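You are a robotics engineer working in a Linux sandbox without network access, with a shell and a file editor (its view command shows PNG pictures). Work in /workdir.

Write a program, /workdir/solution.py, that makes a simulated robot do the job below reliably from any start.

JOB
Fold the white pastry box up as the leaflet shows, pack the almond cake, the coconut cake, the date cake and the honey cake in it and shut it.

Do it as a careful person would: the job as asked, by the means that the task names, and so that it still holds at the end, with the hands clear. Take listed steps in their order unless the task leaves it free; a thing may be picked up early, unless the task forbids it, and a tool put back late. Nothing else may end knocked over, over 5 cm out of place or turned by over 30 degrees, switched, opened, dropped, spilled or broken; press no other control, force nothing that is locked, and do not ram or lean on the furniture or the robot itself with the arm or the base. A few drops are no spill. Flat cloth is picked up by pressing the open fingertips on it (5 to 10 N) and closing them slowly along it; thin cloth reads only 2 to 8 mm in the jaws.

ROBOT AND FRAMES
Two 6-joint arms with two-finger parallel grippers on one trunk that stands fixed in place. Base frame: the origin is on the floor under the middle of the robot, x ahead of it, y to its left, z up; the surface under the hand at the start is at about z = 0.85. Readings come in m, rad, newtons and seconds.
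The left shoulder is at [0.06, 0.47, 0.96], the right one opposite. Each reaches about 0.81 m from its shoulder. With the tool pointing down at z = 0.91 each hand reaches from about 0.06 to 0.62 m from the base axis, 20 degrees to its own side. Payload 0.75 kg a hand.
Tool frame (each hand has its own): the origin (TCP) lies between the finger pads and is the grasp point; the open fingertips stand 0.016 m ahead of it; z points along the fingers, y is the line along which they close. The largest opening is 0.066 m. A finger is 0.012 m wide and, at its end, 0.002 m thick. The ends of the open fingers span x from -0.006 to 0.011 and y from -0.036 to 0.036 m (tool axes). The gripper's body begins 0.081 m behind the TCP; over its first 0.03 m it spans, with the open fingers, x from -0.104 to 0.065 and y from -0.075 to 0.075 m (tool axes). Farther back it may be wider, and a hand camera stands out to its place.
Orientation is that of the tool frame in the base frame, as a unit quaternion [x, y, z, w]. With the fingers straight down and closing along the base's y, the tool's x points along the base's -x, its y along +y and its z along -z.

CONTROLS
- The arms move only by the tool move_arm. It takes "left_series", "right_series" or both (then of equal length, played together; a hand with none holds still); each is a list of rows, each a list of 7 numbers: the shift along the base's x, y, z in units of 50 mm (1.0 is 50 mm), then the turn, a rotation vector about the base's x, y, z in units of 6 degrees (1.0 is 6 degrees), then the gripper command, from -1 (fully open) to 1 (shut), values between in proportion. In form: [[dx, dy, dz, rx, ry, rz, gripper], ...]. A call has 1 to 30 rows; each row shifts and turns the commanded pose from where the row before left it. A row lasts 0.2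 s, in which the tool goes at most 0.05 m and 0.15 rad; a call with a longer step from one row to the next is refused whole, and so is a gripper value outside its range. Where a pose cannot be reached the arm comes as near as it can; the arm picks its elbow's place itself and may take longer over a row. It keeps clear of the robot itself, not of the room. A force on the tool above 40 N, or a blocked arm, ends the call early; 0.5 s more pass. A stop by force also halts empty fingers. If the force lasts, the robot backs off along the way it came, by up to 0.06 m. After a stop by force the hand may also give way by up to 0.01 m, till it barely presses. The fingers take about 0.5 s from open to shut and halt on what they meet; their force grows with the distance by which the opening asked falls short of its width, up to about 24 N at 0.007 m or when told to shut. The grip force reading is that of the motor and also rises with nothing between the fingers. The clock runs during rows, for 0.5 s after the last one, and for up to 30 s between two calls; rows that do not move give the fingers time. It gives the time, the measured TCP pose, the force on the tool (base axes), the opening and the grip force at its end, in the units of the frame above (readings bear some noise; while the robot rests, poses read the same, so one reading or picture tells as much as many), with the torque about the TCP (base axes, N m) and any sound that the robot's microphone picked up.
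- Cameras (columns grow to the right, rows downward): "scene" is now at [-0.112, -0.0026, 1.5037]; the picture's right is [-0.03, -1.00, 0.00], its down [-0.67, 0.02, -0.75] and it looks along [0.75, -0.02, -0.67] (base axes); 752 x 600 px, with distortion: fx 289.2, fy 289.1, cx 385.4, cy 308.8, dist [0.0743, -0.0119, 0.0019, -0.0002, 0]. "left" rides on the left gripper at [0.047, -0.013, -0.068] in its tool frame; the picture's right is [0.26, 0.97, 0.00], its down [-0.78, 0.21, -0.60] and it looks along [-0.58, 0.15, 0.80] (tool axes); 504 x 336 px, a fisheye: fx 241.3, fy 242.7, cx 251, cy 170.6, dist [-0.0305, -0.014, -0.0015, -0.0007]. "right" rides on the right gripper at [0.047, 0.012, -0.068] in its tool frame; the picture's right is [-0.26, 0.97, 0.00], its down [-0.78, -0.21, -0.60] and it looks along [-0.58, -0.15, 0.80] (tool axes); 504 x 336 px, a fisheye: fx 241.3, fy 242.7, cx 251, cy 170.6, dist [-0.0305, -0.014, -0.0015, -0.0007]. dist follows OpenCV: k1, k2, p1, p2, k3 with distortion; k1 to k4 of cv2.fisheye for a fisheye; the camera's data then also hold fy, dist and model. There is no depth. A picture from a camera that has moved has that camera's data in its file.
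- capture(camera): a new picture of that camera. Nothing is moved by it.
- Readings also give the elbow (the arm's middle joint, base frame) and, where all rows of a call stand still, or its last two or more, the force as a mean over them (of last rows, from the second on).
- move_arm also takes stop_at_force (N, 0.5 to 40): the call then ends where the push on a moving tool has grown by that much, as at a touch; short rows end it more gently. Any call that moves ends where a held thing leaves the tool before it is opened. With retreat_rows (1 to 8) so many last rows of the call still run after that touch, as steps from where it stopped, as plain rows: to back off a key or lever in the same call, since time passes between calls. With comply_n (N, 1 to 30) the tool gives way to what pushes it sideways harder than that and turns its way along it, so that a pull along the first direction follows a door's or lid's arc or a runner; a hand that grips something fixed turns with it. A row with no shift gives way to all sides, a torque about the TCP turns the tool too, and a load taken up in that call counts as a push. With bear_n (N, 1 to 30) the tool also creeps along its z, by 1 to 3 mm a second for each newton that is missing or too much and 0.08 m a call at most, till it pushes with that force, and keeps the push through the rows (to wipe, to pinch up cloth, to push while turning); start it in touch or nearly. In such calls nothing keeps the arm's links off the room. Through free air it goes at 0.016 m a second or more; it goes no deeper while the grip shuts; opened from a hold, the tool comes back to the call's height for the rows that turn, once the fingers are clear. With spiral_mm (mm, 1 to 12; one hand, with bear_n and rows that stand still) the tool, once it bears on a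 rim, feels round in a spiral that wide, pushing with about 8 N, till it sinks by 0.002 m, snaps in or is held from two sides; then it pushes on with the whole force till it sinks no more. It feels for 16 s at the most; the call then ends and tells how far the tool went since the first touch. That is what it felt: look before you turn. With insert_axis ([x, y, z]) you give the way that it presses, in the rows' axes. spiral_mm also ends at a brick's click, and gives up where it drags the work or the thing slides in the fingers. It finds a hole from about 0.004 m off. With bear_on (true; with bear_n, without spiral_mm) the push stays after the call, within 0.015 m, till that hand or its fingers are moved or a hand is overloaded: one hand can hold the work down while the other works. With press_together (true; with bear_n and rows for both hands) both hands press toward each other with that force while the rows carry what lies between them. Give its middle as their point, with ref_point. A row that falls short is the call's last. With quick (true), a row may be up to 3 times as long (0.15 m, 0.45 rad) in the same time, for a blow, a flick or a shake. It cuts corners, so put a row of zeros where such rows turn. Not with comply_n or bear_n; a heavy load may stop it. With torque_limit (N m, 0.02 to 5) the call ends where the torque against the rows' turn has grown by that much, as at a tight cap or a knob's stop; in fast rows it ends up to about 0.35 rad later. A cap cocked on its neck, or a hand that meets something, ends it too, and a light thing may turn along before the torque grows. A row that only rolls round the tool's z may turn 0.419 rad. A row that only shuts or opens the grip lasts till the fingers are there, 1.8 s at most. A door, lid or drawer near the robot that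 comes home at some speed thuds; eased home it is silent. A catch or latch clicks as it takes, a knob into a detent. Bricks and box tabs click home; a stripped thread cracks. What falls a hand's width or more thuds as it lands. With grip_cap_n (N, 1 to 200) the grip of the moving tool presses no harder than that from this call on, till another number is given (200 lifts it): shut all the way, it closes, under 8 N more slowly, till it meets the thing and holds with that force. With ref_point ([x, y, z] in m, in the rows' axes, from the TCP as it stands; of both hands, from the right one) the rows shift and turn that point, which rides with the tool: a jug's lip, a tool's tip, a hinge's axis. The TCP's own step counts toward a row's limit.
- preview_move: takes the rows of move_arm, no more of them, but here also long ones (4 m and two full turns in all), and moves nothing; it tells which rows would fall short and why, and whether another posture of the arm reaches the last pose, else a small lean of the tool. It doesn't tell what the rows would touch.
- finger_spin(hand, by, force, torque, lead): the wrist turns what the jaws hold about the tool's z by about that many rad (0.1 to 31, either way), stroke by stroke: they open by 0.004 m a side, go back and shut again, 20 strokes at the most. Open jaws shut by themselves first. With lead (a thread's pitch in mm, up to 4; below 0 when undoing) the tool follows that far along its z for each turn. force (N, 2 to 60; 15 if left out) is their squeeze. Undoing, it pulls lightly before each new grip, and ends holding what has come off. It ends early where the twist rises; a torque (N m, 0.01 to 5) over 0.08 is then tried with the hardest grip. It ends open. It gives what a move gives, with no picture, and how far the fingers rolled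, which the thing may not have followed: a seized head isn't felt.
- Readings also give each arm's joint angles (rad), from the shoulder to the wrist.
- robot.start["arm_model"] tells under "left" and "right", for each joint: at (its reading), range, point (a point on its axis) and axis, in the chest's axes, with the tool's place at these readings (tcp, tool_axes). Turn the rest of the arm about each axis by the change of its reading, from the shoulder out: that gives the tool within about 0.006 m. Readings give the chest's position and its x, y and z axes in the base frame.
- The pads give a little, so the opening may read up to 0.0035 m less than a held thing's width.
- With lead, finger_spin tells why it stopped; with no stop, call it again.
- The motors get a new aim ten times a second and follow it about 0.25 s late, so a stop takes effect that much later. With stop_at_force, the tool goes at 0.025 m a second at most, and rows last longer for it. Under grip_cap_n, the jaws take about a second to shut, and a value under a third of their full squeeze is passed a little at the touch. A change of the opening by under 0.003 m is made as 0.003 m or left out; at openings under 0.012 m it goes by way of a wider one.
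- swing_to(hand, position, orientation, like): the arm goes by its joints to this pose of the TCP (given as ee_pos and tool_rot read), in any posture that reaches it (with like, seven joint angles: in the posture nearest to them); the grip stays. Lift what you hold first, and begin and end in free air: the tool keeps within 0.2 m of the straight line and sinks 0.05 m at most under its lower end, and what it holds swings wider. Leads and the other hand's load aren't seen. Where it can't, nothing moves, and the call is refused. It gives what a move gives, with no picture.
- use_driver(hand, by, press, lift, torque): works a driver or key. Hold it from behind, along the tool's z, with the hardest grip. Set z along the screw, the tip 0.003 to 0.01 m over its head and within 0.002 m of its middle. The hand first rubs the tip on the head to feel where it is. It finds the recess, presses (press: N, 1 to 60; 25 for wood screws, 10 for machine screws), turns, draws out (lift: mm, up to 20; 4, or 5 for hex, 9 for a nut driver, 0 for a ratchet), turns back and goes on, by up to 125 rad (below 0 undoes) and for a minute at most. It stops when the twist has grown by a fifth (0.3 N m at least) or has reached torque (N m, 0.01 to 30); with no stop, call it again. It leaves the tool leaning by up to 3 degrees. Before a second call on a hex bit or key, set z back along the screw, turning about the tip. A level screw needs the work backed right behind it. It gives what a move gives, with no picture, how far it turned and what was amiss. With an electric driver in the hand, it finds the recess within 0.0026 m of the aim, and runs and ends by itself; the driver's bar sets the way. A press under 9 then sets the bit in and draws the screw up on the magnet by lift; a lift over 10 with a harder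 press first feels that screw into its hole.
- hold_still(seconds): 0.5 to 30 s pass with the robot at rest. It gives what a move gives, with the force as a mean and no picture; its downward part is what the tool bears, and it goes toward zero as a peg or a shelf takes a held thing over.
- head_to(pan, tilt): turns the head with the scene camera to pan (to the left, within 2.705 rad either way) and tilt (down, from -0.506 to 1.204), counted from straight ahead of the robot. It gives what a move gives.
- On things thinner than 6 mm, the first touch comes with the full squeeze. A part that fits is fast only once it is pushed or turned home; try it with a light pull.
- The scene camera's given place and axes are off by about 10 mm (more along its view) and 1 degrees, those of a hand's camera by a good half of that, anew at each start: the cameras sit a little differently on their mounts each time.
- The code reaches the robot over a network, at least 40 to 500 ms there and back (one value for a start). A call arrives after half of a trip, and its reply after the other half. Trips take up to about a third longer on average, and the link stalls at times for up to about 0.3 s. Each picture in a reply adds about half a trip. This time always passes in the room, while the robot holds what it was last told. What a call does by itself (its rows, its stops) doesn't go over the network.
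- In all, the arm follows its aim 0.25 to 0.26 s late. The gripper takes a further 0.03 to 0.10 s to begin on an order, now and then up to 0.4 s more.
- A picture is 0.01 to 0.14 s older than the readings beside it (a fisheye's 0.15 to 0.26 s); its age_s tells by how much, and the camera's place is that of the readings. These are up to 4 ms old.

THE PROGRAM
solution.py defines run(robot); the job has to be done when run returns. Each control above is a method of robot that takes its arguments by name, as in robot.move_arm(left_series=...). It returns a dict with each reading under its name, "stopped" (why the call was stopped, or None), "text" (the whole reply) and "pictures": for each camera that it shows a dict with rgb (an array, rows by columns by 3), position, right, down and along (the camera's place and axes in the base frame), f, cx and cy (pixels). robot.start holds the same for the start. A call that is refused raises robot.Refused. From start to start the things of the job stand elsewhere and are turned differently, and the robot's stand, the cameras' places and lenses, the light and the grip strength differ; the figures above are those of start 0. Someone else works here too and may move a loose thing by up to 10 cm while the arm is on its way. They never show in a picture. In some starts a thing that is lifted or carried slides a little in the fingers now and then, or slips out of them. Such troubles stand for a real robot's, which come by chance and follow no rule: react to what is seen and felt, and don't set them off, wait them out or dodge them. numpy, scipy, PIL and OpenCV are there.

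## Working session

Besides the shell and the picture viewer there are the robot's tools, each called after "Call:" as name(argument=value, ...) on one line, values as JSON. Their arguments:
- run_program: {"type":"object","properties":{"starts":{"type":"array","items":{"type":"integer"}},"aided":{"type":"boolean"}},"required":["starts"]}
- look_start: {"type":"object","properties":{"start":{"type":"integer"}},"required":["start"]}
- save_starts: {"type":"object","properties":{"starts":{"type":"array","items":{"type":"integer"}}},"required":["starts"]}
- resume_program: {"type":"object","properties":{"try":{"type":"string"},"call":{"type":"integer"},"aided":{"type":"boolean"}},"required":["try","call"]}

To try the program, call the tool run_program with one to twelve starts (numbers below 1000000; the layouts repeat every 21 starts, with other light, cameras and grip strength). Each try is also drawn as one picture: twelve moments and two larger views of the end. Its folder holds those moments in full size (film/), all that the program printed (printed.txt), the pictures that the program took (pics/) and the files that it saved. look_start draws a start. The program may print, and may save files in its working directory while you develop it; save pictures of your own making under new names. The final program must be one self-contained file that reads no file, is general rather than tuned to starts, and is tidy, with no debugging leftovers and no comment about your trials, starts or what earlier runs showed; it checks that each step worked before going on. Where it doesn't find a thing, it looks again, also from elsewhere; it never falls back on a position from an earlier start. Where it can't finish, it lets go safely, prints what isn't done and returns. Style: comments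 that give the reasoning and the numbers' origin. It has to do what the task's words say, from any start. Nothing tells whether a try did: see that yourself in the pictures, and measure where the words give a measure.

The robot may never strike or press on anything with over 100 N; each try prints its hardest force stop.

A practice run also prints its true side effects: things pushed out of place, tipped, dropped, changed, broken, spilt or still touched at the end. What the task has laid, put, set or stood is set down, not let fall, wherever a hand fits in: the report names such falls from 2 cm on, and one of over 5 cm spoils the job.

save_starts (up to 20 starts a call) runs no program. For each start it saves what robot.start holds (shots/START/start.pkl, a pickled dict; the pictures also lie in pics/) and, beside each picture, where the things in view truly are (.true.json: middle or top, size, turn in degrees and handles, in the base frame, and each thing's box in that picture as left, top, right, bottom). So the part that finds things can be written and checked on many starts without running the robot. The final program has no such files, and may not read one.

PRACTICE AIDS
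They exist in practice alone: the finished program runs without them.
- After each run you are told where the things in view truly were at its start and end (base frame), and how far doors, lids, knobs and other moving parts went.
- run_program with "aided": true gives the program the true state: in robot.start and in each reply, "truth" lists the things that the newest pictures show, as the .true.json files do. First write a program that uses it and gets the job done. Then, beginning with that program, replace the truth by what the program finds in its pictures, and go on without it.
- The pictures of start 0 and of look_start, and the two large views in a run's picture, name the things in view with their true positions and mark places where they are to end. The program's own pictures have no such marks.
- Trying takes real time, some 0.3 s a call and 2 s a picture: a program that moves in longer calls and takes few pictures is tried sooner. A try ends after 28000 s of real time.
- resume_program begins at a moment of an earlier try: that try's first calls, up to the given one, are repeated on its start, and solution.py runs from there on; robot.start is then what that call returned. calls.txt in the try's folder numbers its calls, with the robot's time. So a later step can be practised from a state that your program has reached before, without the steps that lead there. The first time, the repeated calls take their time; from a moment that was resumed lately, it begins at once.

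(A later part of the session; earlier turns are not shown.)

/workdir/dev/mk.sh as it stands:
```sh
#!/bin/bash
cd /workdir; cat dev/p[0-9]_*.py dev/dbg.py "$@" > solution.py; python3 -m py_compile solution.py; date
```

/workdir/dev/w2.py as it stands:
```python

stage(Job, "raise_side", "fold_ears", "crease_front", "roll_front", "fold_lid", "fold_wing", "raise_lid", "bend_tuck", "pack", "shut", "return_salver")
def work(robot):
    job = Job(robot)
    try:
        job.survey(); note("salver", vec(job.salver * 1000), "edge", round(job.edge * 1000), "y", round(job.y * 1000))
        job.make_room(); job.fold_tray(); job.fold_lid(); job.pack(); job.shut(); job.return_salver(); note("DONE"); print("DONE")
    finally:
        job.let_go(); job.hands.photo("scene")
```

View /workdir/v/a.png

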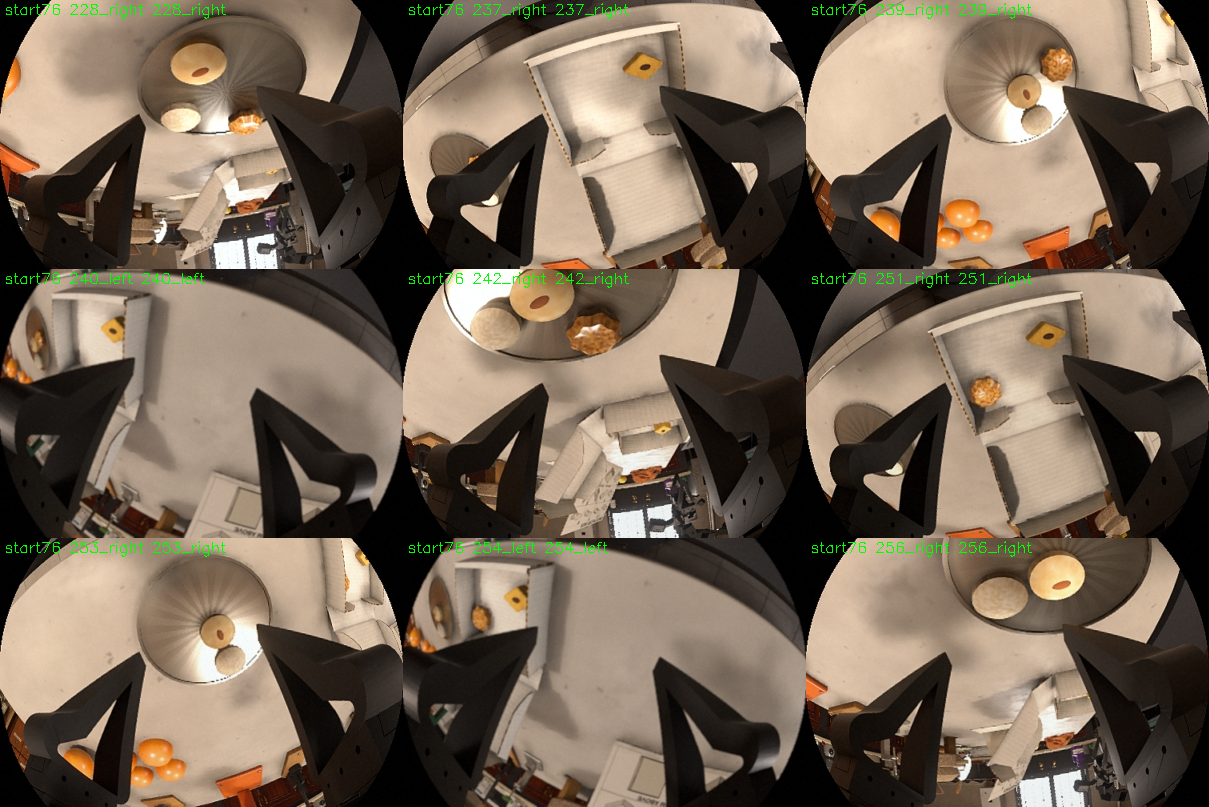

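```bash
cd /workdir; dev/mk.sh dev/w2.py; cat dev/dbg.py | head -120 | cut -c1-200; cat dev/w3.py
```

```text
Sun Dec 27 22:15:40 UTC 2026


import pickle, os, sys, time
LOG = []
OUT = open('out.txt', 'w')
FAKE = os.getcwd() == "/tmp"
ALIAS = {"front wall": "front", "wall top": "top", "inner wall": "inner", "back wall": "back", "lid flap": "tuck", "left lid wing": "left wing", "right lid wing": "right wing"}
def things(reply):
    return {ALIAS.get(n, n): t for t in reply.get("truth", []) for n in [t["name"].replace("white pastry box ", "")]}
def short(n): return ''.join(w[0] for w in n.split()) if ' ' in n else n[:2]
SHOWN = {}
def brief(reply):
    t = things(reply); b = t.get("white pastry box"); now = {}
    if b: now["box"] = f"{round(b['centre'][0] * 1000)},{round(b['centre'][1] * 1000)},{b['yaw']:.0f}" + (f"/t{b['tilt']}" if b['tilt'] else "")
    for n, v in sorted(t.items()):
        if "now" in v: now[short(n)] = f"{v['now']:.0f}".replace("-0", "0")
        elif "cake" in n or "salver" in n: now[n[:3]] = ",".join(str(round(c * 1000)) for c in v["centre"]) + (f"/t{v['tilt']}" if v.get('tilt', 0) > 4 else "")
    s = " ".join(f"{k}={v}" for k, v in now.items() if SHOWN.get(k, "0") != v); SHOWN.update(now)
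    return s
class Spy:
    def __init__(self, robot):
        self.robot, self.start, self.n, self.Refused = robot, robot.start, 0, robot.Refused
    def __getattr__(self, name):
        def call(**kw):
            r = getattr(self.robot, name)(**kw)
            self.n += 1
            LOG.append((self.n, name, kw, {k: v for k, v in r.items() if k != "pictures"}))
            return r
        return call
def vec(v, n=0): return ",".join(f"{x:.{n}f}".replace("-0", "0") if abs(x) < 0.5 * 10**-n else f"{x:.{n}f}" for x in v)
def note(*a): print(*a, file=OUT, flush=True)
def caller():
    f = sys._getframe(2); names = []
    while f and f.f_code.co_name not in ("work", "run", "stage"):
        if f.f_code.co_name not in ("go", "move", "play", "_look", "_play", "<listcomp>"): names.append(f"{f.f_code.co_name}:{f.f_lineno}" if not names else f.f_code.co_name)
        f = f.f_back
    return names[0] if names else "?"
def flatten(o):
    if type(o).__module__ not in ("builtins", "numpy") and type(o).__name__ in globals() and hasattr(o, "__dict__"):
        return ("OBJ", type(o).__name__, {k: flatten(v) for k, v in o.__dict__.items() if k != "robot"})
    if type(o) is dict: return {k: flatten(v) for k, v in o.items() if k != "pictures"}
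    if type(o) is list: return [flatten(v) for v in o]
    return o
def inflate(o):
    if type(o) is tuple and len(o) == 3 and isinstance(o[0], str) and o[0] == "OBJ":
        c = globals()[o[1]]; x = c.__new__(c); x.__dict__.update({k: inflate(v) for k, v in o[2].items()}); return x
    if type(o) is dict: return {k: inflate(v) for k, v in o.items()}
    if type(o) is list: return [inflate(v) for v in o]
    return o
def save(job, name):
    n = job.hands.robot.n
    pickle.dump((n, flatten(job)), open(f"at_{n}_{name}.pkl", "wb")); note(f"== {name} call {n}")
def restore(robot, path, cls):
    n, job = pickle.load(open(path, "rb"))
    job = inflate(job); job.__class__ = cls; H = job.hands; H.robot = robot; robot.n = n; job.belief = H.belief
    if not hasattr(job.belief, 'loose'): job.belief.loose = np.ones(len(FLAPS), bool)
    for h in HANDS: H.arm[h].belief, H.arm[h].chain = H.belief, H.belief.chain[h]
    if FAKE: robot.robot.cmd = {h: H.arm[h].sent for h in HANDS}
    return job
def start_number():
    return int(os.environ.get("START") or os.getcwd().split("start")[-1].split("_")[0])

_real_play = Hands.play
def _play(self, steps, rest, options):
    if FAKE:
        tr = {h: [Step(self.aim(h), self.arm[h].gap)] + steps.get(h, []) for h in HANDS}
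        n = max(map(len, tr.values())); pick = lambda h, i: tr[h][min(i, len(tr[h]) - 1)]
        d, i = min((clear.between(pick("left", i).T, pick("left", i).gap, pick("right", i).T, pick("right", i).gap), i) for i in range(1, n))
        if d[0] < 0.02: print(f"call {self.robot.n + 1} {caller()}: row {i}/{n - 1} hands {d[0] * 1000:.0f} mm L {d[1]} R {d[2]}")
        for h in steps:
            m = max(np.arccos(min(1, -s.T[2, 2])) / DEG for s in steps[h]); LEANS[caller().split(":")[0], h] = max(m, LEANS.get((caller().split(":")[0], h), 0))
    aims = {h: steps[h][-1].T for h in steps}
    out = _real_play(self, steps, rest, options)
    B = inverse(self.belief.box()); s = f"[{self.robot.n} {self.reply['time']:.0f}s] {caller()}"
    for h in steps:
        tip = apply(B, self.tip(h))
        s += f" {h[0].upper()} {vec(tip * 1000)} off {vec((tip - apply(B @ aims[h], TIP)) * 1000)} F {vec(B[:3, :3] @ self.force(h))} op {self.opening(h) * 1000:.1f}"
    note(s, "|", brief(self.reply), self.reply.get("heard") or "", ("STOP " + out[0][8:75]) if out[0] else "")
    return out
Hands.play = _play
LEANS = {}
if FAKE:
    sys.path.insert(0, "/workdir/dev"); import clear

CHEAT = False
_real_see = Belief.see
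def _see(self, name, photo, guesses=({},)):
    if FAKE:
        self.assume_angles(guesses[0]); self.P[self.BOX, self.BOX] = np.eye(3) * 1e-6
        return 0.9
    n = LOG[-1][0] if LOG else 0; before = (self.x.copy(), self.P.copy()); t0 = time.process_time()
    pickle.dump((flatten(self), name, guesses, LOG[-1][3].get("truth") if LOG else None), open(f"see_{n}.pkl", "wb"))
    share = _real_see(self, name, photo, guesses)
    t = things(LOG[-1][3]) if LOG else {}; b = t.get("white pastry box"); s = ""
    if b: s = "err " + vec(np.r_[(self.x[self.BOX][:2] - b["centre"][:2]) * 1000, wrap(self.x[self.BOX][2] - b["yaw"] * DEG) / DEG])
    else: s = "box " + vec(self.x[self.BOX] * (1000, 1000, 1 / DEG))
    for f in FLAPS:
        e = self.angle(f) / DEG
        if f in t:
            if abs(e - t[f]["now"]) > 3: s += f" {short(f)} {e:.0f}/{t[f]['now']:.0f}"
            if CHEAT and share >= SEEN and abs(e - t[f]["now"]) > (25 if f in ("top", "inner") else 14): self.assume_angles({f: (t[f]["now"], 3)}); s += "!!"
        elif not t and any(f in g for g in guesses): s += f" {short(f)} {e:.0f}"
    note(f"  ({n}) see {name} {share:.2f} {time.process_time() - t0:.1f}s {s}")
    return share
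Belief.see = _see

def stage(cls, *names):
    for name in names:
        def wrapped(self, *a, _f=getattr(cls, name), _n=name, **k):
            if not FAKE: save(self, "_".join([_n] + [x for x in a if isinstance(x, str)]))
            return _f(self, *a, **k)
        setattr(cls, name, wrapped)
if FAKE:
    _real_opening = Hands.opening
    def _opening(self, h):
        f = sys._getframe(1).f_code.co_name
        if f == "fold_ear": return 0.006
        if f in ("take_wall", "crease_front", "raise_lid", "bend_tuck"): return 0.002
        if f == "holds": return 0.04
        return _real_opening(self, h)
import glob
stage(Job, "pack", "shut", "return_salver")
def work(robot):
    job = restore(robot, glob.glob(f"/workdir/runs/045_start{start_number()}/at_*_shut.pkl")[0], Job)
    job.belief.lock({"front": 89.5, "top": 86.5, "inner": 93, **{f"{h} {flap}": 89.7 for h in HANDS for flap in ("side", "front ear", "back ear")}})
    try:
        job.shut(); job.return_salver(); note("DONE"); print("DONE")
    finally:
        job.let_go(); job.hands.photo("scene")
```

Call:
run_program(starts=[76,81], aided=true)

```text
start 76: the program ran to its end; ended at 510 s after 208 calls; force stops 0; side effects: none; picture: runs/055_start76/film.png
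truly, at the start (base frame, m): white pastry box middle [0.351, 0.066, 0.851], turned -109.0 degrees; almond cake middle [0.397, -0.317, 0.864], turned 16.0 degrees; white pastry box inside top [0.353, 0.066, 0.853], turned -109.0 degrees; coconut cake middle [0.438, -0.244, 0.864], turned -74.0 degrees; date cake middle [0.324, -0.276, 0.863], turned -74.0 degrees; honey cake middle [0.364, -0.203, 0.863], turned 16.0 degrees; white pastry box right side middle [0.315, -0.037, 0.851], turned to 0.0 degrees (shut 90.0, open 0.0); white pastry box front wall middle [0.257, 0.099, 0.851], turned to -0.0 degrees (shut 90.0, open 0.0); white pastry box right front ear middle [0.219, -0.003, 0.851], turned to -0.0 degrees (shut 90.0, open 0.0); white pastry box wall top middle [0.233, 0.107, 0.851], turned to -0.0 degrees (shut 90.0, open 0.0); white pastry box inner wall middle [0.209, 0.116, 0.851], turned to -0.0 degrees (shut 90.0, open 0.0); white pastry box right back ear middle [0.408, -0.069, 0.851], turned to 0.0 degrees (shut 90.0, open 0.0); white pastry box back wall middle [0.445, 0.034, 0.851], turned to -0.0 degrees (shut 90.0, open 0.0); white pastry box left side middle [0.387, 0.169, 0.851], turned to 0.0 degrees (shut 90.0, open 0.0); white pastry box left front ear middle [0.291, 0.203, 0.851], turned to 0.0 degrees (shut 90.0, open 0.0); cake salver middle [0.381, -0.26, 0.853], turned -29.0 degrees
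truly, at the end (base frame, m): white pastry box middle [0.377, 0.015, 0.852], turned -94.0 degrees; almond cake middle [0.397, -0.317, 0.864], turned 16.0 degrees; white pastry box inside top [0.379, 0.015, 0.853], turned -94.0 degrees; coconut cake middle [0.438, -0.244, 0.864], turned -74.0 degrees; date cake middle [0.324, -0.276, 0.863], turned -74.0 degrees; honey cake middle [0.364, -0.203, 0.863], turned 16.0 degrees; white pastry box inner wall middle [0.296, 0.02, 0.898], turned to 76.3 degrees (shut 90.0, open 0.0); white pastry box left front ear middle [0.308, 0.077, 0.873], turned to 89.7 degrees (shut 90.0, open 0.0); white pastry box wall top middle [0.274, 0.022, 0.891], turned to 40.3 degrees (shut 90.0, open 0.0); white pastry box right front ear middle [0.3, -0.037, 0.873], turned to 89.7 degrees (shut 90.0, open 0.0); white pastry box left side middle [0.383, 0.101, 0.874], turned to 91.9 degrees (shut 90.0, open 0.0); white pastry box right side middle [0.372, -0.071, 0.874], turned to 91.9 degrees (shut 90.0, open 0.0); white pastry box front wall middle [0.287, 0.021, 0.869], turned to 52.4 degrees (shut 90.0, open 0.0); white pastry box left back ear middle [0.453, 0.07, 0.873], turned to 92.2 degrees (shut 90.0, open 0.0); white pastry box right back ear middle [0.446, -0.05, 0.873], turned to 91.9 degrees (shut 90.0, open 0.0); white pastry box back wall middle [0.476, 0.008, 0.852], turned to 0.0 degrees (shut 90.0, open 0.0)
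truly, parts that move: white pastry box right side turns from 90 (shut) to 0 (open) degrees: 0 at the start, 0 to 161.3 on the way, 91.9 at the end; white pastry box front wall turns from 90 (shut) to 0 (open) degrees: -0 at the start, -0 to 90.7 on the way, 52.4 at the end; white pastry box right front ear turns from 90 (shut) to 0 (open) degrees: -0 at the start, -78.8 to 172 on the way, 89.7 at the end; white pastry box wall top turns from 90 (shut) to 0 (open) degrees: -0 at the start, -0 to 70.5 on the way, 40.3 at the end; white pastry box inner wall turns from 90 (shut) to 0 (open) degrees: -0 at the start, -0 to 133.5 on the way, 76.3 at the end; white pastry box right back ear turns from 90 (shut) to 0 (open) degrees: 0 at the start, -78.9 to 172 on the way, 91.9 at the end; white pastry box back wall turns from 90 (shut) to 0 (open) degrees: -0 at the start, -0.9 to 0.4 on the way, 0 at the end; white pastry box left side turns from 90 (shut) to 0 (open) degrees: 0 at the start, 0 to 161.4 on the way, 91.9 at the end
TROUBLE the front wall's tabs do not click into their slots

start 81: the program ran to its end; ended at 671 s after 323 calls; force stops 6, the hardest at 44 N; side effects: none; picture: runs/055_start81/film.png
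truly, at the start (base frame, m): white pastry box middle [0.369, 0.182, 0.851], turned -122.0 degrees; almond cake middle [0.434, -0.144, 0.864], turned 76.0 degrees; white pastry box inside top [0.37, 0.182, 0.853], turned -122.0 degrees; coconut cake middle [0.391, -0.072, 0.864], turned -14.0 degrees; date cake middle [0.362, -0.187, 0.863], turned -14.0 degrees; honey cake middle [0.319, -0.115, 0.863], turned 76.0 degrees; white pastry box right side middle [0.31, 0.09, 0.851], turned to 0.0 degrees (shut 90.0, open 0.0); white pastry box front wall middle [0.285, 0.236, 0.851], turned to -0.0 degrees (shut 90.0, open 0.0); white pastry box right front ear middle [0.225, 0.145, 0.851], turned to -0.0 degrees (shut 90.0, open 0.0); cake salver middle [0.376, -0.13, 0.853], turned 31.0 degrees; white pastry box wall top middle [0.263, 0.25, 0.851], turned to -0.0 degrees (shut 90.0, open 0.0); white pastry box right back ear middle [0.394, 0.038, 0.851], turned to 0.0 degrees (shut 90.0, open 0.0); white pastry box back wall middle [0.453, 0.129, 0.851], turned to -0.0 degrees (shut 90.0, open 0.0); white pastry box inner wall middle [0.242, 0.263, 0.851], turned to -0.0 degrees (shut 90.0, open 0.0); white pastry box left side middle [0.428, 0.275, 0.851], turned to 0.0 degrees (shut 90.0, open 0.0); white pastry box left front ear middle [0.342, 0.329, 0.851], turned to -0.0 degrees (shut 90.0, open 0.0)
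truly, at the end (base frame, m): white pastry box middle [0.333, 0.114, 0.851], turned -90.0 degrees; white pastry box inside top [0.335, 0.114, 0.853], turned -90.0 degrees; white pastry box wall top middle [0.26, 0.114, 0.897], turned to 90.1 degrees (shut 90.0, open 0.0); white pastry box front wall middle [0.257, 0.114, 0.874], turned to 89.4 degrees (shut 90.0, open 0.0); white pastry box inner wall middle [0.264, 0.114, 0.874], turned to 89.0 degrees (shut 90.0, open 0.0); white pastry box lid flap middle [0.268, 0.114, 0.872], turned to 86.4 degrees (shut 90.0, open 0.0); white pastry box lid middle [0.339, 0.114, 0.893], turned to 93.5 degrees (shut 90.0, open 0.0); white pastry box left side middle [0.333, 0.2, 0.874], turned to 91.3 degrees (shut 90.0, open 0.0); cake salver middle [0.371, -0.137, 0.853], turned 32.0 degrees; white pastry box right lid wing middle [0.337, 0.034, 0.876], turned to 98.0 degrees (shut 90.0, open 0.0); white pastry box right side middle [0.334, 0.027, 0.874], turned to 89.5 degrees (shut 90.0, open 0.0); white pastry box back wall middle [0.41, 0.114, 0.874], turned to 89.1 degrees (shut 90.0, open 0.0); orange half middle [0.595, -0.325, 0.868], turned 84.0 degrees; orange half middle [0.593, -0.409, 0.868], turned 85.0 degrees; orange middle [0.551, -0.5, 0.886]; orange half middle [0.68, -0.324, 0.868], turned 88.0 degrees
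truly, parts that move: white pastry box right side turns from 90 (shut) to 0 (open) degrees: 0 at the start, 0 to 160.2 on the way, 89.5 at the end; white pastry box front wall turns from 90 (shut) to 0 (open) degrees: -0 at the start, -0 to 90.6 on the way, 89.4 at the end; white pastry box right front ear turns from 90 (shut) to 0 (open) degrees: -0 at the start, -76.2 to 172 on the way, 89.6 at the end; white pastry box wall top turns from 90 (shut) to 0 (open) degrees: -0 at the start, -0 to 92.1 on the way, 90.1 at the end; white pastry box right back ear turns from 90 (shut) to 0 (open) degrees: 0 at the start, -76.2 to 172 on the way, 89.5 at the end; white pastry box back wall turns from 90 (shut) to 0 (open) degrees: -0 at the start, -1 to 90.6 on the way, 89.1 at the end; white pastry box inner wall turns from 90 (shut) to 0 (open) degrees: -0 at the start, -0 to 126.4 on the way, 89 at the end; white pastry box left side turns from 90 (shut) to 0 (open) degrees: 0 at the start, 0 to 158.7 on the way, 91.3 at the end
DONE
```

```bash
cd /workdir; grep -n "==" runs/055_start76/out.txt | tr '\n' ' '; echo; sed -n '/== crease_front/,$p' runs/055_start76/out.txt | cut -c1-175 | head -95
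```

```text
13:== raise_side_left call 9 39:== raise_side_right call 34 54:== fold_ears_right call 48 67:== fold_ears_left call 60 80:== crease_front call 72 99:== roll_front call 90 129:== roll_front call 119 160:== roll_front call 149 190:== roll_front call 178 
== crease_front call 72
[73 183s] take_wall:1190 L -86,-15,84 off 0,0,3 F -5,-4,-1 op 35.3 R 151,-30,89 off 1,0,-1 F -4,3,-1 op 0.0 | box=370,24,-92  
  (74) see left 0.77 0.1s err -1,-3,0
[75 187s] take_wall:1193 L -86,-16,27 off 1,-1,1 F -1,0,4 op 2.0 | box=369,25,-93 ls=90  
[76 188s] carry_wall:1204 L -85,-13,26 off 1,2,0 F 4,4,5 op 2.0 | box=362,33,-91  
[77 191s] place:1215 L -86,-16,85 off 1,-1,-1 F 1,1,-3 op 35.0 | ls=89  
  (78) see left 0.78 0.1s err -1,-5,0 ls 93/89 lbe 90/93
[79 193s] crease_front:1374 R 158,-22,90 off 1,0,0 F -2,3,0 op 0.0 |   
[80 196s] hold:1142 R 24,37,1 off 0,-3,-3 F -1,1,13 op 0.0 L -100,-132,79 off 0,-2,-1 F 6,4,0 op 40.3 |   
[81 200s] crease_front:1377 L -29,-161,61 off 1,-1,1 F -5,-1,0 op 40.3 R 25,37,1 off 1,-3,-3 F -4,3,16 op 0.0 |   
  (82) see left 0.63 0.3s err -1,-5,-1 lbe 90/93
[83 205s] crease_front:1379 L -29,-125,57 off 1,-3,0 F 2,-2,-4 op 30.0 | box=363,33,-91 fr=34 in=8 to=10  
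[84 208s] crease_front:1382 L -29,-123,43 off 1,-4,-1 F 0,0,2 op 2.0 | box=362,33,-91 fr=39 lfe=92 to=8  
[85 212s] crease_front:1392 L -29,-119,21 off 1,4,8 F -7,-5,10 op 2.0 R 130,2,90 off 0,2,0 F -4,4,0 op 0.0 | box=363,32,-92 fr=10 in=112 lfe=112 ls=92  
[86 216s] crease_front:1395 L -29,-151,72 off 1,-1,-2 F -1,0,-3 op 29.8 | box=363,34,-91 fr=12 in=60 lfe=93 to=1  
[87 218s] crease_front:1397 L -131,-58,110 off -1,2,0 F -4,-4,-2 op 0.0 |   
[88 223s] fold_front:1483 L -59,21,93 off 1,1,3 F -4,-5,-1 op 0.0 R 79,-170,82 off -1,0,2 F 5,-1,-1 op 68.3 |   
  (89) see right 0.70 0.2s err -5,-5,-1 fr 8/12 to 19/1 in 42/60 lbe 89/93
[90 227s] hold:1142 L -26,34,4 off -2,-1,0 F -2,-2,18 op 0.0 |   
== roll_front call 90
[91 231s] roll_front:1420 R 34,-60,64 off -1,0,2 F 4,-6,1 op 68.3 L -26,34,3 off -2,-1,0 F -1,-2,22 op 0.0 | fr=91  
[92 234s] roll_front:1425 R 36,-57,30 off 1,2,0 F 3,-3,3 op 44.5 | box=364,33,-91 in=103 to=7  
[93 237s] roll_front:1427 R 37,-66,19 off 2,4,1 F 4,-7,2 op 18.4 | box=364,33,-90 in=134 lfe=90 rfe=90 to=28  
[94 240s] roll_front:1431 R 36,-66,19 off 1,5,3 F -3,3,4 op 17.2 | in=133 to=29  
[95 242s] catch_tabs:1441 L -58,-70,64 off 0,-1,-1 F 4,4,-1 op 0.0 | box=364,34,-90 in=132 to=30  
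  (96) see left 0.58 0.1s err -6,-7,-1 to 50/30 in 123/132 lfe 94/90 lbe 88/93 rfe 94/90
[97 247s] catch_tabs:1444 L -59,-69,53 off -1,0,3 F 0,2,23 op 0.0 | box=363,34,-91 ba=-1 in=129 to=40  
[98 249s] catch_tabs:1448 R 34,-71,18 off 0,-1,-1 F -5,2,1 op 11.9 L -59,-68,53 off -1,1,3 F 1,3,27 op 0.0 | box=363,34,-91/t1 in=125 to=48  
[99 251s] catch_tabs:1448 R 34,-74,17 off 0,-4,-1 F 7,-6,1 op 10.1 | box=363,34,-91 in=120 to=59  
[100 253s] catch_tabs:1448 R 34,-73,16 off 0,-3,-2 F -5,3,1 op 8.7 | box=362,34,-91/t1 fr=90 in=118 to=61  
[101 255s] catch_tabs:1448 R 34,-74,16 off 0,-4,-2 F 5,-5,-1 op 9.9 | box=362,34,-91 ba=0 in=112 to=68  
[102 258s] catch_tabs:1448 R 34,-73,16 off 0,-4,-2 F -6,3,0 op 8.9 | box=362,34,-91/t1 ba=-1  
[103 260s] catch_tabs:1448 R 34,-74,15 off 0,-5,-3 F 5,-5,-1 op 9.9 | box=362,34,-91 ba=0 in=111 to=69  
[104 262s] catch_tabs:1448 R 33,-74,15 off -1,-4,-3 F -5,3,1 op 8.9 | box=362,34,-91/t1 ba=-1 to=70  
[105 264s] catch_tabs:1448 R 34,-75,15 off 0,-5,-3 F 5,-6,-1 op 9.9 | box=362,34,-91 ba=0 in=110  
[106 266s] catch_tabs:1448 R 34,-74,15 off 0,-4,-4 F -6,3,0 op 8.9 | ba=-1 lbe=92  
[107 268s] catch_tabs:1448 R 34,-75,15 off 0,-5,-3 F 4,-5,-1 op 9.9 | box=361,34,-91 ba=0  
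[108 270s] catch_tabs:1448 R 33,-75,15 off -1,-5,-4 F -6,3,-1 op 8.9 | ba=-1  
[109 272s] catch_tabs:1448 R 34,-75,15 off 0,-6,-3 F 5,-6,-1 op 9.9 | box=361,33,-91 ba=0  
[110 274s] catch_tabs:1448 R 33,-75,14 off -1,-5,-4 F -6,2,1 op 8.9 |   
[111 276s] catch_tabs:1448 R 34,-76,15 off 0,-6,-3 F 5,-6,-1 op 9.9 |   
[112 278s] catch_tabs:1451 R 54,-69,59 off 0,1,-4 F -6,4,0 op 34.8 | in=108  
[113 280s] catch_tabs:1452 L -57,-70,89 off 1,-1,-1 F 0,1,-3 op 0.0 | box=364,32,-91 fr=52 in=76 to=40  
[114 284s] view_front:1469 L -79,-75,87 off 1,0,2 F 0,0,-3 op 0.0 R 81,-74,83 off 1,1,-2 F -5,4,-1 op 0.0 |   
  (115) see left 0.65 0.4s err -4,-8,-1 to 36/40 lfe 94/90 lbe 88/92 rfe 94/90
  (116) see right 0.77 0.1s err -6,-7,-1 to 36/40 lfe 94/90 lbe 88/92 rfe 94/90
[117 292s] fold_front:1483 L -61,22,90 off -1,2,0 F -2,-3,0 op 0.0 R 79,-170,82 off -1,0,2 F 5,-1,-1 op 68.3 |   
  (118) see right 0.74 0.1s err -5,-7,-1 to 37/40 lfe 94/90 lbe 89/92 rfe 93/90
[119 295s] hold:1142 L -25,34,4 off -1,-1,0 F 2,1,20 op 0.0 |   
== roll_front call 119
[120 300s] roll_front:1420 R 36,-61,61 off 1,-1,-1 F 7,-7,1 op 68.3 L -25,34,4 off -1,-1,0 F 4,2,23 op 0.0 | fr=90  
[121 302s] roll_front:1425 R 34,-63,29 off -1,-4,-1 F 4,-4,1 op 44.7 | box=365,31,-91 fr=76 in=79 rfe=91 to=41  
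[122 305s] roll_front:1427 R 33,-69,17 off -2,1,-1 F -3,1,2 op 15.4 | box=366,31,-90 fr=91 in=116 to=55  STOP in row 9 (right hand): the held thing left the tool; the commande
[123 307s] roll_front:1427 R 35,-67,17 off 0,2,-1 F -6,-3,-4 op 15.6 L -25,36,4 off -1,1,0 F 2,1,18 op 0.0 | box=367,31,-90 rfe=90  
[124 309s] roll_front:1431 R 35,-69,17 off 0,1,2 F -8,5,0 op 8.9 | in=121 to=59  
[125 312s] catch_tabs:1441 L -58,-70,65 off 0,-1,0 F 3,4,-1 op 0.0 | box=366,30,-90 in=120 to=60  
  (126) see left 0.57 2.7s err -5,-7,-1 to 50/60 in 123/120 lfe 94/90 lbe 88/92 rfe 93/90
[127 319s] catch_tabs:1444 L -58,-69,52 off 0,0,2 F 2,1,20 op 0.0 | box=365,29,-91 fr=90 in=119  
[128 321s] catch_tabs:1448 R 33,-74,17 off 0,0,0 F -8,4,0 op 8.9 L -58,-70,51 off 0,-1,1 F 2,2,25 op 0.0 | box=364,29,-91 ba=-1 in=118 to=61  
[129 323s] catch_tabs:1448 R 33,-77,17 off 0,-4,0 F 4,-5,0 op 9.7 | box=362,27,-92 ba=0 in=113 to=67  
[130 325s] catch_tabs:1448 R 32,-76,16 off 0,-3,-1 F -8,4,0 op 8.7 | box=362,28,-92/t1 ba=-1 in=112 to=68  
[131 327s] catch_tabs:1448 R 33,-77,17 off 0,-4,0 F 4,-5,0 op 9.7 | box=362,27,-92 ba=0 in=111 to=69  
[132 329s] catch_tabs:1448 R 32,-76,16 off 0,-3,-1 F -7,4,0 op 8.9 | box=362,28,-92/t1 ba=-1  
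[133 331s] catch_tabs:1448 R 33,-77,17 off 0,-4,0 F 4,-5,0 op 9.7 | box=362,27,-92 ba=0 in=110 to=70  
[134 333s] catch_tabs:1448 R 33,-77,16 off 0,-3,-1 F -7,4,0 op 8.9 | ba=-1  
[135 335s] catch_tabs:1448 R 33,-77,17 off 0,-4,0 F 4,-5,0 op 9.7 | box=361,27,-92 ba=0  
[136 337s] catch_tabs:1448 R 33,-77,16 off 0,-4,0 F -8,4,0 op 8.9 | box=362,27,-92 ba=-1  
[137 340s] catch_tabs:1448 R 33,-77,17 off 0,-4,0 F 4,-6,0 op 9.7 | box=361,27,-92 ba=0  
[138 342s] catch_tabs:1448 R 33,-77,16 off 0,-4,-1 F -8,3,0 op 8.9 | ba=-1  
[139 344s] catch_tabs:1448 R 33,-77,17 off 0,-4,0 F 5,-5,0 op 9.7 | ba=0  
[140 346s] catch_tabs:1448 R 33,-77,16 off 0,-4,0 F -7,3,0 op 8.9 | ba=-1  
[141 348s] catch_tabs:1448 R 33,-78,17 off 0,-4,0 F 4,-6,0 op 9.7 | ba=0  
[142 350s] catch_tabs:1451 R 54,-71,62 off 2,2,1 F -6,2,-1 op 34.6 | in=108  
[143 352s] catch_tabs:1452 L -56,-70,92 off 2,-1,2 F 1,2,-4 op 0.0 | box=366,26,-92 fr=52 in=76 to=40  
[144 356s] view_front:1469 L -77,-72,88 off 3,3,3 F 2,2,-2 op 0.0 R 81,-73,86 off 1,2,1 F -5,4,-1 op 0.0 |   
  (145) see left 0.63 0.2s err -7,-7,-1 in 73/76 lfe 94/90 lbe 88/92 rfe 93/90
  (146) see right 0.72 0.1s err -8,-7,-1 lfe 94/90 lbe 88/92 rfe 93/90
[147 363s] fold_front:1483 L -63,22,92 off -3,2,2 F -4,-5,-1 op 0.0 R 80,-171,83 off 0,-1,3 F 5,-1,-1 op 68.3 |   
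  (148) see right 0.76 0.1s err -6,-7,-1 lfe 94/90 lbe 88/92 rfe 93/90
[149 366s] hold:1142 L -25,34,4 off -1,-1,0 F 2,2,21 op 0.0 |   
== roll_front call 149
[150 371s] roll_front:1420 R 36,-60,63 off 1,-1,1 F 6,-6,2 op 68.3 L -25,34,4 off -1,-1,0 F 1,1,22 op 0.0 | fr=90  
[151 373s] roll_front:1425 R 34,-62,28 off -1,-3,-2 F 3,-4,0 op 44.9 | box=367,25,-91 fr=76 in=80 lfe=91 rfe=91 to=42  
[152 376s] roll_front:1427 R 35,-67,18 off 0,2,-1 F 6,-9,0 op 16.4 | fr=91 in=114 to=55  
[153 379s] roll_front:1431 R 35,-70,15 off 0,0,0 F -5,3,0 op 8.7 | box=368,25,-91 in=121 lfe=90 rfe=90 to=59  
[154 382s] catch_tabs:1441 L -57,-73,63 off 1,-4,-2 F 4,4,-2 op 0.0 | box=366,24,-91 in=120 to=60  
  (155) see left 0.55 3.0s err -6,-6,-1 to 51/60 in 124/120 lfe 94/90 lbe 88/92 rfe 93/90
[156 389s] catch_tabs:1444 L -58,-70,51 off 0,-1,1 F 1,3,22 op 0.0 | fr=90 in=119  
[157 390s] catch_tabs:1448 R 34,-73,15 off 0,0,0 F -6,3,0 op 8.7 L -58,-70,51 off 0,-1,1 F 2,3,27 op 0.0 | in=118 to=61  
[158 392s] catch_tabs:1448 R 34,-75,15 off 0,-2,0 F 4,-4,0 op 9.7 | box=365,23,-92 in=113 to=67  
[159 394s] catch_tabs:1448 R 34,-74,14 off 0,-2,-1 F -6,3,0 op 8.7 | box=365,23,-92/t1 ba=-1 in=112 to=68  
[160 397s] catch_tabs:1448 R 34,-75,14 off 0,-3,-1 F 5,-4,0 op 9.7 | box=364,23,-92 ba=0 in=111 to=69  
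[161 399s] catch_tabs:1448 R 34,-75,14 off 0,-2,-1 F -6,3,1 op 8.7 | box=364,23,-92/t1 ba=-1  
[162 401s] catch_tabs:1448 R 34,-76,14 off 0,-3,-1 F 5,-5,0 op 9.7 | box=364,23,-92 ba=0 in=110 to=70  
[163 403s] catch_tabs:1448 R 34,-75,14 off 0,-3,-2 F -7,4,0 op 8.7 | box=364,23,-92/t1 ba=-1  
```

```bash
cd /workdir; cat dev/p7_tray.py
```

```text
# ---------------------------------------------------------------- the leaflet's steps 2 to 6
# A crease springs back by 13 degrees and about 0.4 of the rest, so each fold is overbent:
# to stand at 90 degrees, a wall has to be laid nearly flat on the floor for some seconds.

FRONT_REACH = 0.0955    # from the front crease to the flat inner wall's edge
FLICKS = ((21, 12), (23, 14), (19, 8), (21, 4), (23, 8), (25, 10), (25, 5), (25, 16))    # N and degrees


class Tray(Bench):
    """Folds the lower part of the box."""

    def view_side(self, h, *guesses):
        s = SIDE[h]
        self.hands.go(h, self.risen(h, 0.07), Step(self.at((s * 0.125, -0.1, 0.075), tilted(-s * 12, 0)), 0.04),
                      rest=2, free=True)
        self.look(h, *guesses)

    def hold_floor(self, h, v, force, brace=(0, 0, 0)):
        """Hold the floor a little on this hand's side of the middle, leaning clear of the wall."""
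        if h not in self.hands.holding:
            self.hands.go(h, self.risen(h, 0.066))
            self.hold(h, (SIDE[h] * 0.023, v, 0.0035), tilted(26, 0) if h == L else tilted(-28, 12),
                      force, brace=brace)

    def flick(self, h, pad, force, tilt, angles):
        """Lift a flat side: no finger gets under card that lies on the table, but a pad pressed
        against its cut edge takes it up by friction."""
        hands, outward = self.hands, self.along(SIDE[h] * X)
        hands.go(h, pad(WALL + 0.008, 0, tilt, lift=0.03), pad(WALL + 0.008, 0, tilt, lift=0.006),
                 pad(WALL + 0.007, 0, tilt, down=6), pad(WALL + 0.007, 0, tilt, down=9),
                 pad(WALL + 0.002, 0, tilt, out=-4, down=8), pad(WALL, 0, tilt, out=-0.8 * force, down=6), rest=1)
        # Far out, the arm is so stiff that 3 mm cost half of the force: go by where the edge is felt.
        self.belief.x[self.belief.BOX] += np.clip(hands.stray(h) @ outward, -0.006, 0.003) * outward
        hands.go(h, pad(WALL, 0, tilt, out=-force, down=5), pad(WALL, 0, tilt, out=-force),
                 *[pad(WALL - ramp(a, (15, 70), (0, 0.012)), a, ramp(a, (0, 30, 100), (tilt, 14, 35)),
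                       out=-ramp(a, (30, 70), (force, 0)), over=ramp(a, (0, 14), (0, 0.25 * force))) for a in angles],
                 stride=0.05, swing=0.15)

    def raise_side(self, h):
        hands, s, side = self.hands, SIDE[h], h + " side"
        pad = self.pad((s * HALF_U, 0), s * X, -s)

        def state(wall, ears):
            return {side: wall, h + " front ear": ears, h + " back ear": ears}

        self.view_side(h)
        for force, tilt in FLICKS:
            self.hold_floor(OTHER[h], 0.0, 25, brace=5 * s * X)
            angle = self.degrees(side)
            if angle < 25:
                if angle < 6:    # a first lift leaves the rim in the air, so that the second cannot slip
                    self.flick(h, pad, force, tilt, (7, 18, 32))
                    if hands.stray(h)[2] < -0.008:    # the joints' friction holds a far hand back
                        hands.trim(h, (0, 0, 1))
                        hands.go(h, hands.arm[h].last)
                        hands.untrim(h)
                    hands.go(h, pad(WALL + 0.012, 27, 12))
                self.flick(h, pad, force, 10, (7, 18, 30, 40, 50, 60, 70))
            else:
                hands.go(h, pad(0.075, 45, 30), pad(0.07, angle - 22, 30), pad(0.034, angle - 22, 30),
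                         *[pad(0.034, a, 30, over=4) for a in np.arange(angle, 75, 12)])
            # The creases give way slowly at the last, so the force comes on by degrees.
            hands.go(h, *[pad(0.0335, a, ramp(a, (70, 100), (25, 35)), 0.028, over=4.5) for a in (84, 100, 116, 132)],
                     *[pad(0.035, a, 35, 0.028, over=ramp(a, (143, 165, 173), (7, 13, 20)))
                       for a in (143, 150, 155, 159, 162, 165, 167, 169, 171, 173)], rest=11, stride=0.05, swing=0.15)
            hands.go(h, pad(0.035, 150, 35), pad(0.035, 125, 35), pad(0.04, 100, 35), pad(0.07, 80, 35))
            self.belief.doubt(0.003, 1.5, 1)
            # The ears lag behind as the wall goes down, and stay bent outward.
            self.view_side(h, state((88, 5), (-38, 10)), state((4, 5), (0, 3)), state((68, 10), (-12, 15)),
                           state((30, 14), (0, 6)))
            if self.degrees(side) > 82:
                return
        raise Trouble(f"the {side} does not stand")

    def fold_ear(self, h, end):
        """One finger sweeps the ear round the wall's end; then the jaws press it flat on the wall."""
        hands, s, e, ear = self.hands, SIDE[h], 1 if end == "back" else -1, f"{h} {end} ear"
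        lean, last_tilt = {L: (0, 12), R: (20, 15) if end == "back" else (8, 12)}[h]
        radius = 0.039 if end == "back" else 0.043    # the ears are 52 and 59 mm long

        def finger(point, gap, tilt, wall=None):
            ct, st = cos_sin(tilt)
            inward, z = -s * X * ct + Z * st, -s * X * st - Z * ct + np.tan(lean * DEG) * Y
            side = self.panels(**{h + " side": wall} if wall else {})[h + " side"]
            return Step(self.at(apply(side, point) - inward * gap / 2, z, s * inward), gap)

        def sweep(a, lift=0.0):
            (ca, sa), r = cos_sin(a), radius - ramp(a, (30, 90), (0, 0.003))
            point = s * (HALF_U + ramp(a, (30, 110), (0.018, 0.024)) + lift), e * (EAR_V + r * ca), r * sa
            return finger(point, ramp(a, (10, 65), (0, 0.055)), ramp(a, (30, 100), (30, last_tilt)))

        for _ in range(3):
            first = min(-25, self.degrees(ear) - 24)
            shut = finger((s * (HALF_U + 0.024), e * (EAR_V - 0.03), 0.003), 0, last_tilt, 94)
            hands.go(h, sweep(first, 0.055), sweep(first), *map(sweep, np.arange(first + 20, 0, 20)),
                     *map(sweep, (12, 30, 48, 66, 84, 105, 130)), Step(blend(sweep(130).T, shut.T, 0.5), 0.03), shut, rest=2)
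            both = hands.opening(h) > 0.004    # the wall alone reads 2 mm, with the ear 6 or more
            hands.go(h, Step(shut.T, 0.04), sweep(130), sweep(100, 0.01), sweep(80, 0.055))
            self.belief.doubt(0.002, 1, 3)
            if both:
                self.belief.assume_angles({ear: (90, 5)})
                return
            self.view_side(h, {ear: (10, 15)}, {ear: (-30, 12)}, {ear: (55, 15)}, {ear: (90, 6)})
        raise Trouble(f"the {ear} does not fold")

    def fold_ears(self, h):
        hands, s = self.hands, SIDE[h]
        self.hold_floor(OTHER[h], 0.035, 20)
        for end in ("front", "back")[::s]:
            self.fold_ear(h, end)
        # The pinch has bent the wall outward a little, and the front wall needs it upright.
        pad = self.pad((s * HALF_U, 0), s * X, -s)
        self.view_side(h, {h + " side": (85, 5)})
        for angle in (92, 99, 106):
            if self.degrees(h + " side") > 86.5:
                return
            hands.go(h, pad(0.075, 62, 25, 0.0), pad(0.036, 55, 25, 0.0), pad(0.035, 80, 25, 0.0),
                     pad(0.035, angle, 25, 0.0, over=5), rest=2)
            hands.go(h, pad(0.036, 65, 25, 0.0), pad(0.075, 70, 25, 0.0))
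            self.belief.doubt(0.002, 1, 1)
            self.view_side(h, {h + " side": (88, 4)})

    def crease_front(self):
        """Lift the flat front and break in the inner wall's crease. Left stiff, that crease stays
        straight when the wall is rolled in, and the tabs miss their slots."""
        hands, u, lean = self.hands, -0.03, 10
        pad = self.pad((u, -HALF_V), -Y, -1, lean)

        def fork(front, top, inner, gap=0.0, depth=0.009, down=0.0, lead=0):
            """The jaws across the inner wall from its free edge, the tips `depth` from its crease."""
            place = apply(self.panels(front=front, top=top, inner=inner)["inner"], (u, ROLL_V[1] - depth, 0))
            turned = self.panels(front=front, top=top, inner=inner + lead)["inner"][:3, :3]
            return Step(self.at(place, turned @ Y + np.tan(lean * DEG) * X, turned @ Z), gap, -down * Z)

        # With the front out over the table's edge, a finger gets under it.
        guess = {}
        for overhang in (0.022, 0.032, 0.014, 0.042):
            self.place(self.edge + HALF_V + FRONT_REACH - overhang, self.y, 0.007)
            hands.go(R, self.risen(R, 0.066))
            self.hold(R, (0.024, 0.04, 0.0035), tilted(-28, 17), 18, meanwhile=[
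                self.risen(L, 0.075), Step(self.at((-0.1, -0.13, 0.08), tilted(10, 10)), 0.04)])
            hands.go(L, self.at((-0.03, -0.16, 0.06), tilted(10, 10), Y), rest=2, free=True)
            self.look(L, guess)
            hands.go(L, pad(FRONT_REACH + 0.011, 0, 34, 0.035, 0.02), pad(FRONT_REACH + 0.009, 0, 34, 0.035, -0.006),
                     pad(FRONT_REACH - 0.002, 0, 34, 0.035, -0.007), pad(FRONT_REACH - 0.007, 0, 36, 0.035, -0.006),
                     *[pad(FRONT_REACH - ramp(a, (0, 25), (0.011, 0.022)), a, 38, 0.03, over=2.5) for a in (2, 8, 16, 28, 40)])
            hands.go(L, pad(0.062, 45, 35, 0.03, over=3), fork(42, 7, 7, 0.015), fork(42, 7, 7), rest=2)
            if hands.opening(L) > 0.001:
                break
            hands.move({L: [fork(42, 7, 7, 0.04), fork(42, 7, 7, 0.04, 0.06), self.at((-0.1, -0.13, 0.1), tilted(10, 10))],
                        R: self.aside(R)})
            self.belief.doubt(0.003, 1.5, 0)
            guess = {"front": (3, 3), "top": (2, 3), "inner": (0, 3)}
        else:
            raise Trouble("the front does not lift")
        peak, rest = 112, 58
        hands.move({L: [fork(ramp(t, (0, 0.7), (42, 3)), 7 + 5 * t, 7 + (peak - 7) * t, down=4.5 * min(1, 2 * t),
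                             lead=6 * min(1, 3 * t)) for t in np.linspace(0.125, 1, 8)],
                    R: [self.risen(R, 0.065), self.at((0.13, 0, 0.09), tilted(-30, 0))]}, rest=1)
        hands.go(L, fork(5, 6, (peak + rest) / 2), fork(12, 0, rest), fork(12, 0, rest, 0.025), fork(12, 0, rest, 0.03, 0.065))
        self.belief.doubt(0.006, 2, 1)
        hands.go(L, Step(up(hands.aim(L), 0.03), 0.0), self.at((-0.13, -0.06, 0.11), tilted(15, 0), Y))

    def roll_front(self):
        """The right hand raises the front wall with one finger, and brings its top over and the inner
        wall down with the other. Gives its pose as it ends, pinching the doubled wall lightly."""
        hands, u, lean = self.hands, 0.035, -18
        pad = self.pad((u, -HALF_V), -Y, 1, lean)

        def clamp(near, far, push, line):
            near, far = np.array([u, *near]), np.array([u, *far])
            line = unit(line if line is not None else far - near)
            T = self.at((near + far) / 2, np.cross(line, X) + np.tan(lean * DEG) * X, -line)
            return Step(T, np.linalg.norm(far - near), self.along(push))

        def rolled(both):
            """`both` is the sum of the angles at the top's two creases."""
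            top = ramp(both, (55, 120, 152, 175), (8, 25, 27, 60))
            near = -HALF_V - 0.001 - ramp(both, (60, 75, 105, 125), (0, 0.001, 0.001, 0)), ramp(both, (60, 100), (0.032, 0.019))
            far = apply(self.panels(front=91, top=top, inner=both - top)["inner"],
                        (u, ROLL_V[1] - ramp(both, (50, 80), (0.04, 0.035)), -CARD / 2))[1:]
            return clamp(near, far, ramp(both, (60, 90, 110, 140, 170), (3.5, 1, 1, 4, 5)) * Y
                         - ramp(both, (65, 100, 135, 170), (0, 5, 6, 3)) * Z, None)

        hands.go(R, pad(0.085, 0, 38, OPEN, 0.03), pad(0.07, 0, 38, OPEN, 0.003), pad(0.056, 0, 38, OPEN, 0.002),
                 pad(0.047, 0, 38, OPEN, 0.002, out=-2),
                 *[pad(ramp(a, (0, 20, 60), (0.047, 0.042, 0.031)), a, ramp(a, (20, 75), (38, 56)), OPEN, over=4)
                   for a in (10, 20, 32, 45, 60, 75, 90)], rest=1)
        hands.trim(R, (1, 1, 1))
        hands.go(R, *map(rolled, (55, 66, 77, 88, 99, 110)), rest=1)
        hands.trim(R, (1, 0, 1))
        hands.go(R, *map(rolled, (118, 126, 134, 142, 150, 158, 166)), rest=1)
        hands.untrim(R)
        # A hard pinch jams the tabs on the floor; at 12 N they can still slide into the slots.
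        pinch = clamp((-0.0705, 0.0155), (-0.0705, 0.0155), -3 * Z, np.r_[0, cos_sin(-3)])
        hands.go(R, pinch, rest=6, grip_cap_n=12)
        return pinch.T

    def catch_tabs(self, pinch):
        """The left hand presses the wall's top down while the right one rocks the pinched wall."""
        hands = self.hands

        def top(height=0.0):
            return self.at((-0.058, -0.069, 0.05 + height), tilted(35, 0))

        hands.go(L, up(hands.aim(L), 0.03), self.shifted(top(0.03), (-0.015, 0.06, 0)), top(0.015), rest=2, free=True)
        self.belief.doubt(0.002, 1, 1)
        self.look(L, {"front": (91, 3), "top": (52, 10), "inner": (122, 10)})
        hands.go(L, top(0.007), top(), *[Step(top(), push=-force * Z) for force in (10, 20, 20, 30, 30)], rest=2)
        hands.holding[L] = Step(top(), 0.0, -39 * Z)
        pinch = hands.tool(R)
        for rock in (0, -4, *(4, -4) * 6):    # the tabs walk toward their slots by a millimetre each time
            hands.go(R, Step(about(apply(pinch, TIP), self.along(X), rock * DEG) @ pinch, 0.0, -3 * Z), rest=3)
            if hands.clicks >= 2:
                break
        hands.go(R, Step(pinch, 0.035), pinch, self.shifted(pinch, (0.02, 0, 0.045)), grip_cap_n=200)
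        hands.go(L, Step(top(), push=-20 * Z), Step(top(), push=-5 * Z), top(0.01), top(0.04))
        self.belief.doubt(0.006, 2, 1)

    def press_tabs(self, across):
        """Both hands press the wall's top, each above a tab, to seat the tabs in their slots."""
        hands = self.hands
        tops = {h: self.at((SIDE[h] * 0.05, across, 0.05), tilted(-SIDE[h] * 28, 0)) for h in HANDS}
        hands.move({h: [up(tops[h], 0.02), up(tops[h], 0.006), Step(tops[h], push=-10 * Z)] for h in HANDS}, rest=1)
        for force in (24, 32, 39):
            if hands.move({h: [Step(tops[h], push=-force * Z)] for h in HANDS}, rest=3) or hands.clicks >= 2:
                break
        hands.move({h: [Step(tops[h], push=-8 * Z), tops[h], up(tops[h], 0.02)] for h in HANDS})
        self.belief.doubt(0.004, 2, 1)

    def view_front(self):
        """Look at the front wall with both hands. Tells whether it stands: let go with its tabs
        out of their slots, it springs back to about 52 degrees."""
        self.hands.move({h: [self.risen(h, 0.075), Step(self.at((SIDE[h] * 0.08, -0.075, 0.085), tilted(-SIDE[h] * 28, 0)), 0.0)]
                         for h in HANDS}, rest=2, free=True)
        standing = {"front": (90, 2), "top": (86, 1), "inner": (93, 1)}
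        sprung = {"front": (52, 12), "top": (40, 8), "inner": (69, 10)}
        self.look(L, standing, sprung)
        stands = self.degrees("front") > 80
        self.look(R, standing if stands else {})
        return stands

    def fold_front(self):
        hands = self.hands
        self.crease_front()
        guess = {"front": (10, 6), "top": (18, 10), "inner": (42, 10)}
        for _ in range(4):
            hands.move({L: [Step(self.at((-0.06, 0.02, 0.09), tilted(20, 0)), 0.0)],
                        R: [self.at((0.15, -0.1, 0.09), tilted(-30, 10)),
                            Step(self.at((0.08, -0.17, 0.08), tilted(-20, 10), -Y), OPEN)]}, rest=2, free=True)
            self.look(R, guess)
            self.hold(L, (-0.024, 0.035, 0.0035), tilted(26, -5), 24)
            hands.clicks, guess = 0, {}
            self.catch_tabs(self.roll_front())
            for presses, across in enumerate((-0.0695, -0.071, -0.068, None)):
                if not self.view_front():
                    break
                if presses and hands.clicks >= (2 if across else 1):    # two clicks may sound as one
                    return
                if across:
                    self.press_tabs(across)
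        raise Trouble("the front wall's tabs do not click into their slots")

    def fold_tray(self):
        self.drag_blank(0.37, self.y)
        for h in HANDS:
            self.hands.go(OTHER[h], *self.aside(OTHER[h]))
            self.raise_side(h)
        for h in (R, L):
            self.fold_ears(h)
            if h == R:
                self.hands.move({L: [self.risen(L, 0.066), self.at((-0.11, 0.06, 0.09), tilted(25, 0))],
                                 R: [Step(self.at((0.1, 0.03, 0.09), tilted(-25, 0)), 0.0)]}, rest=2, free=True)
                self.look(L)
        self.fold_front()
        self.belief.lock({"front": 89.5, "top": 86.5, "inner": 93,
                          **{f"{h} {flap}": 89.7 for h in HANDS for flap in ("side", "front ear", "back ear")}})
```

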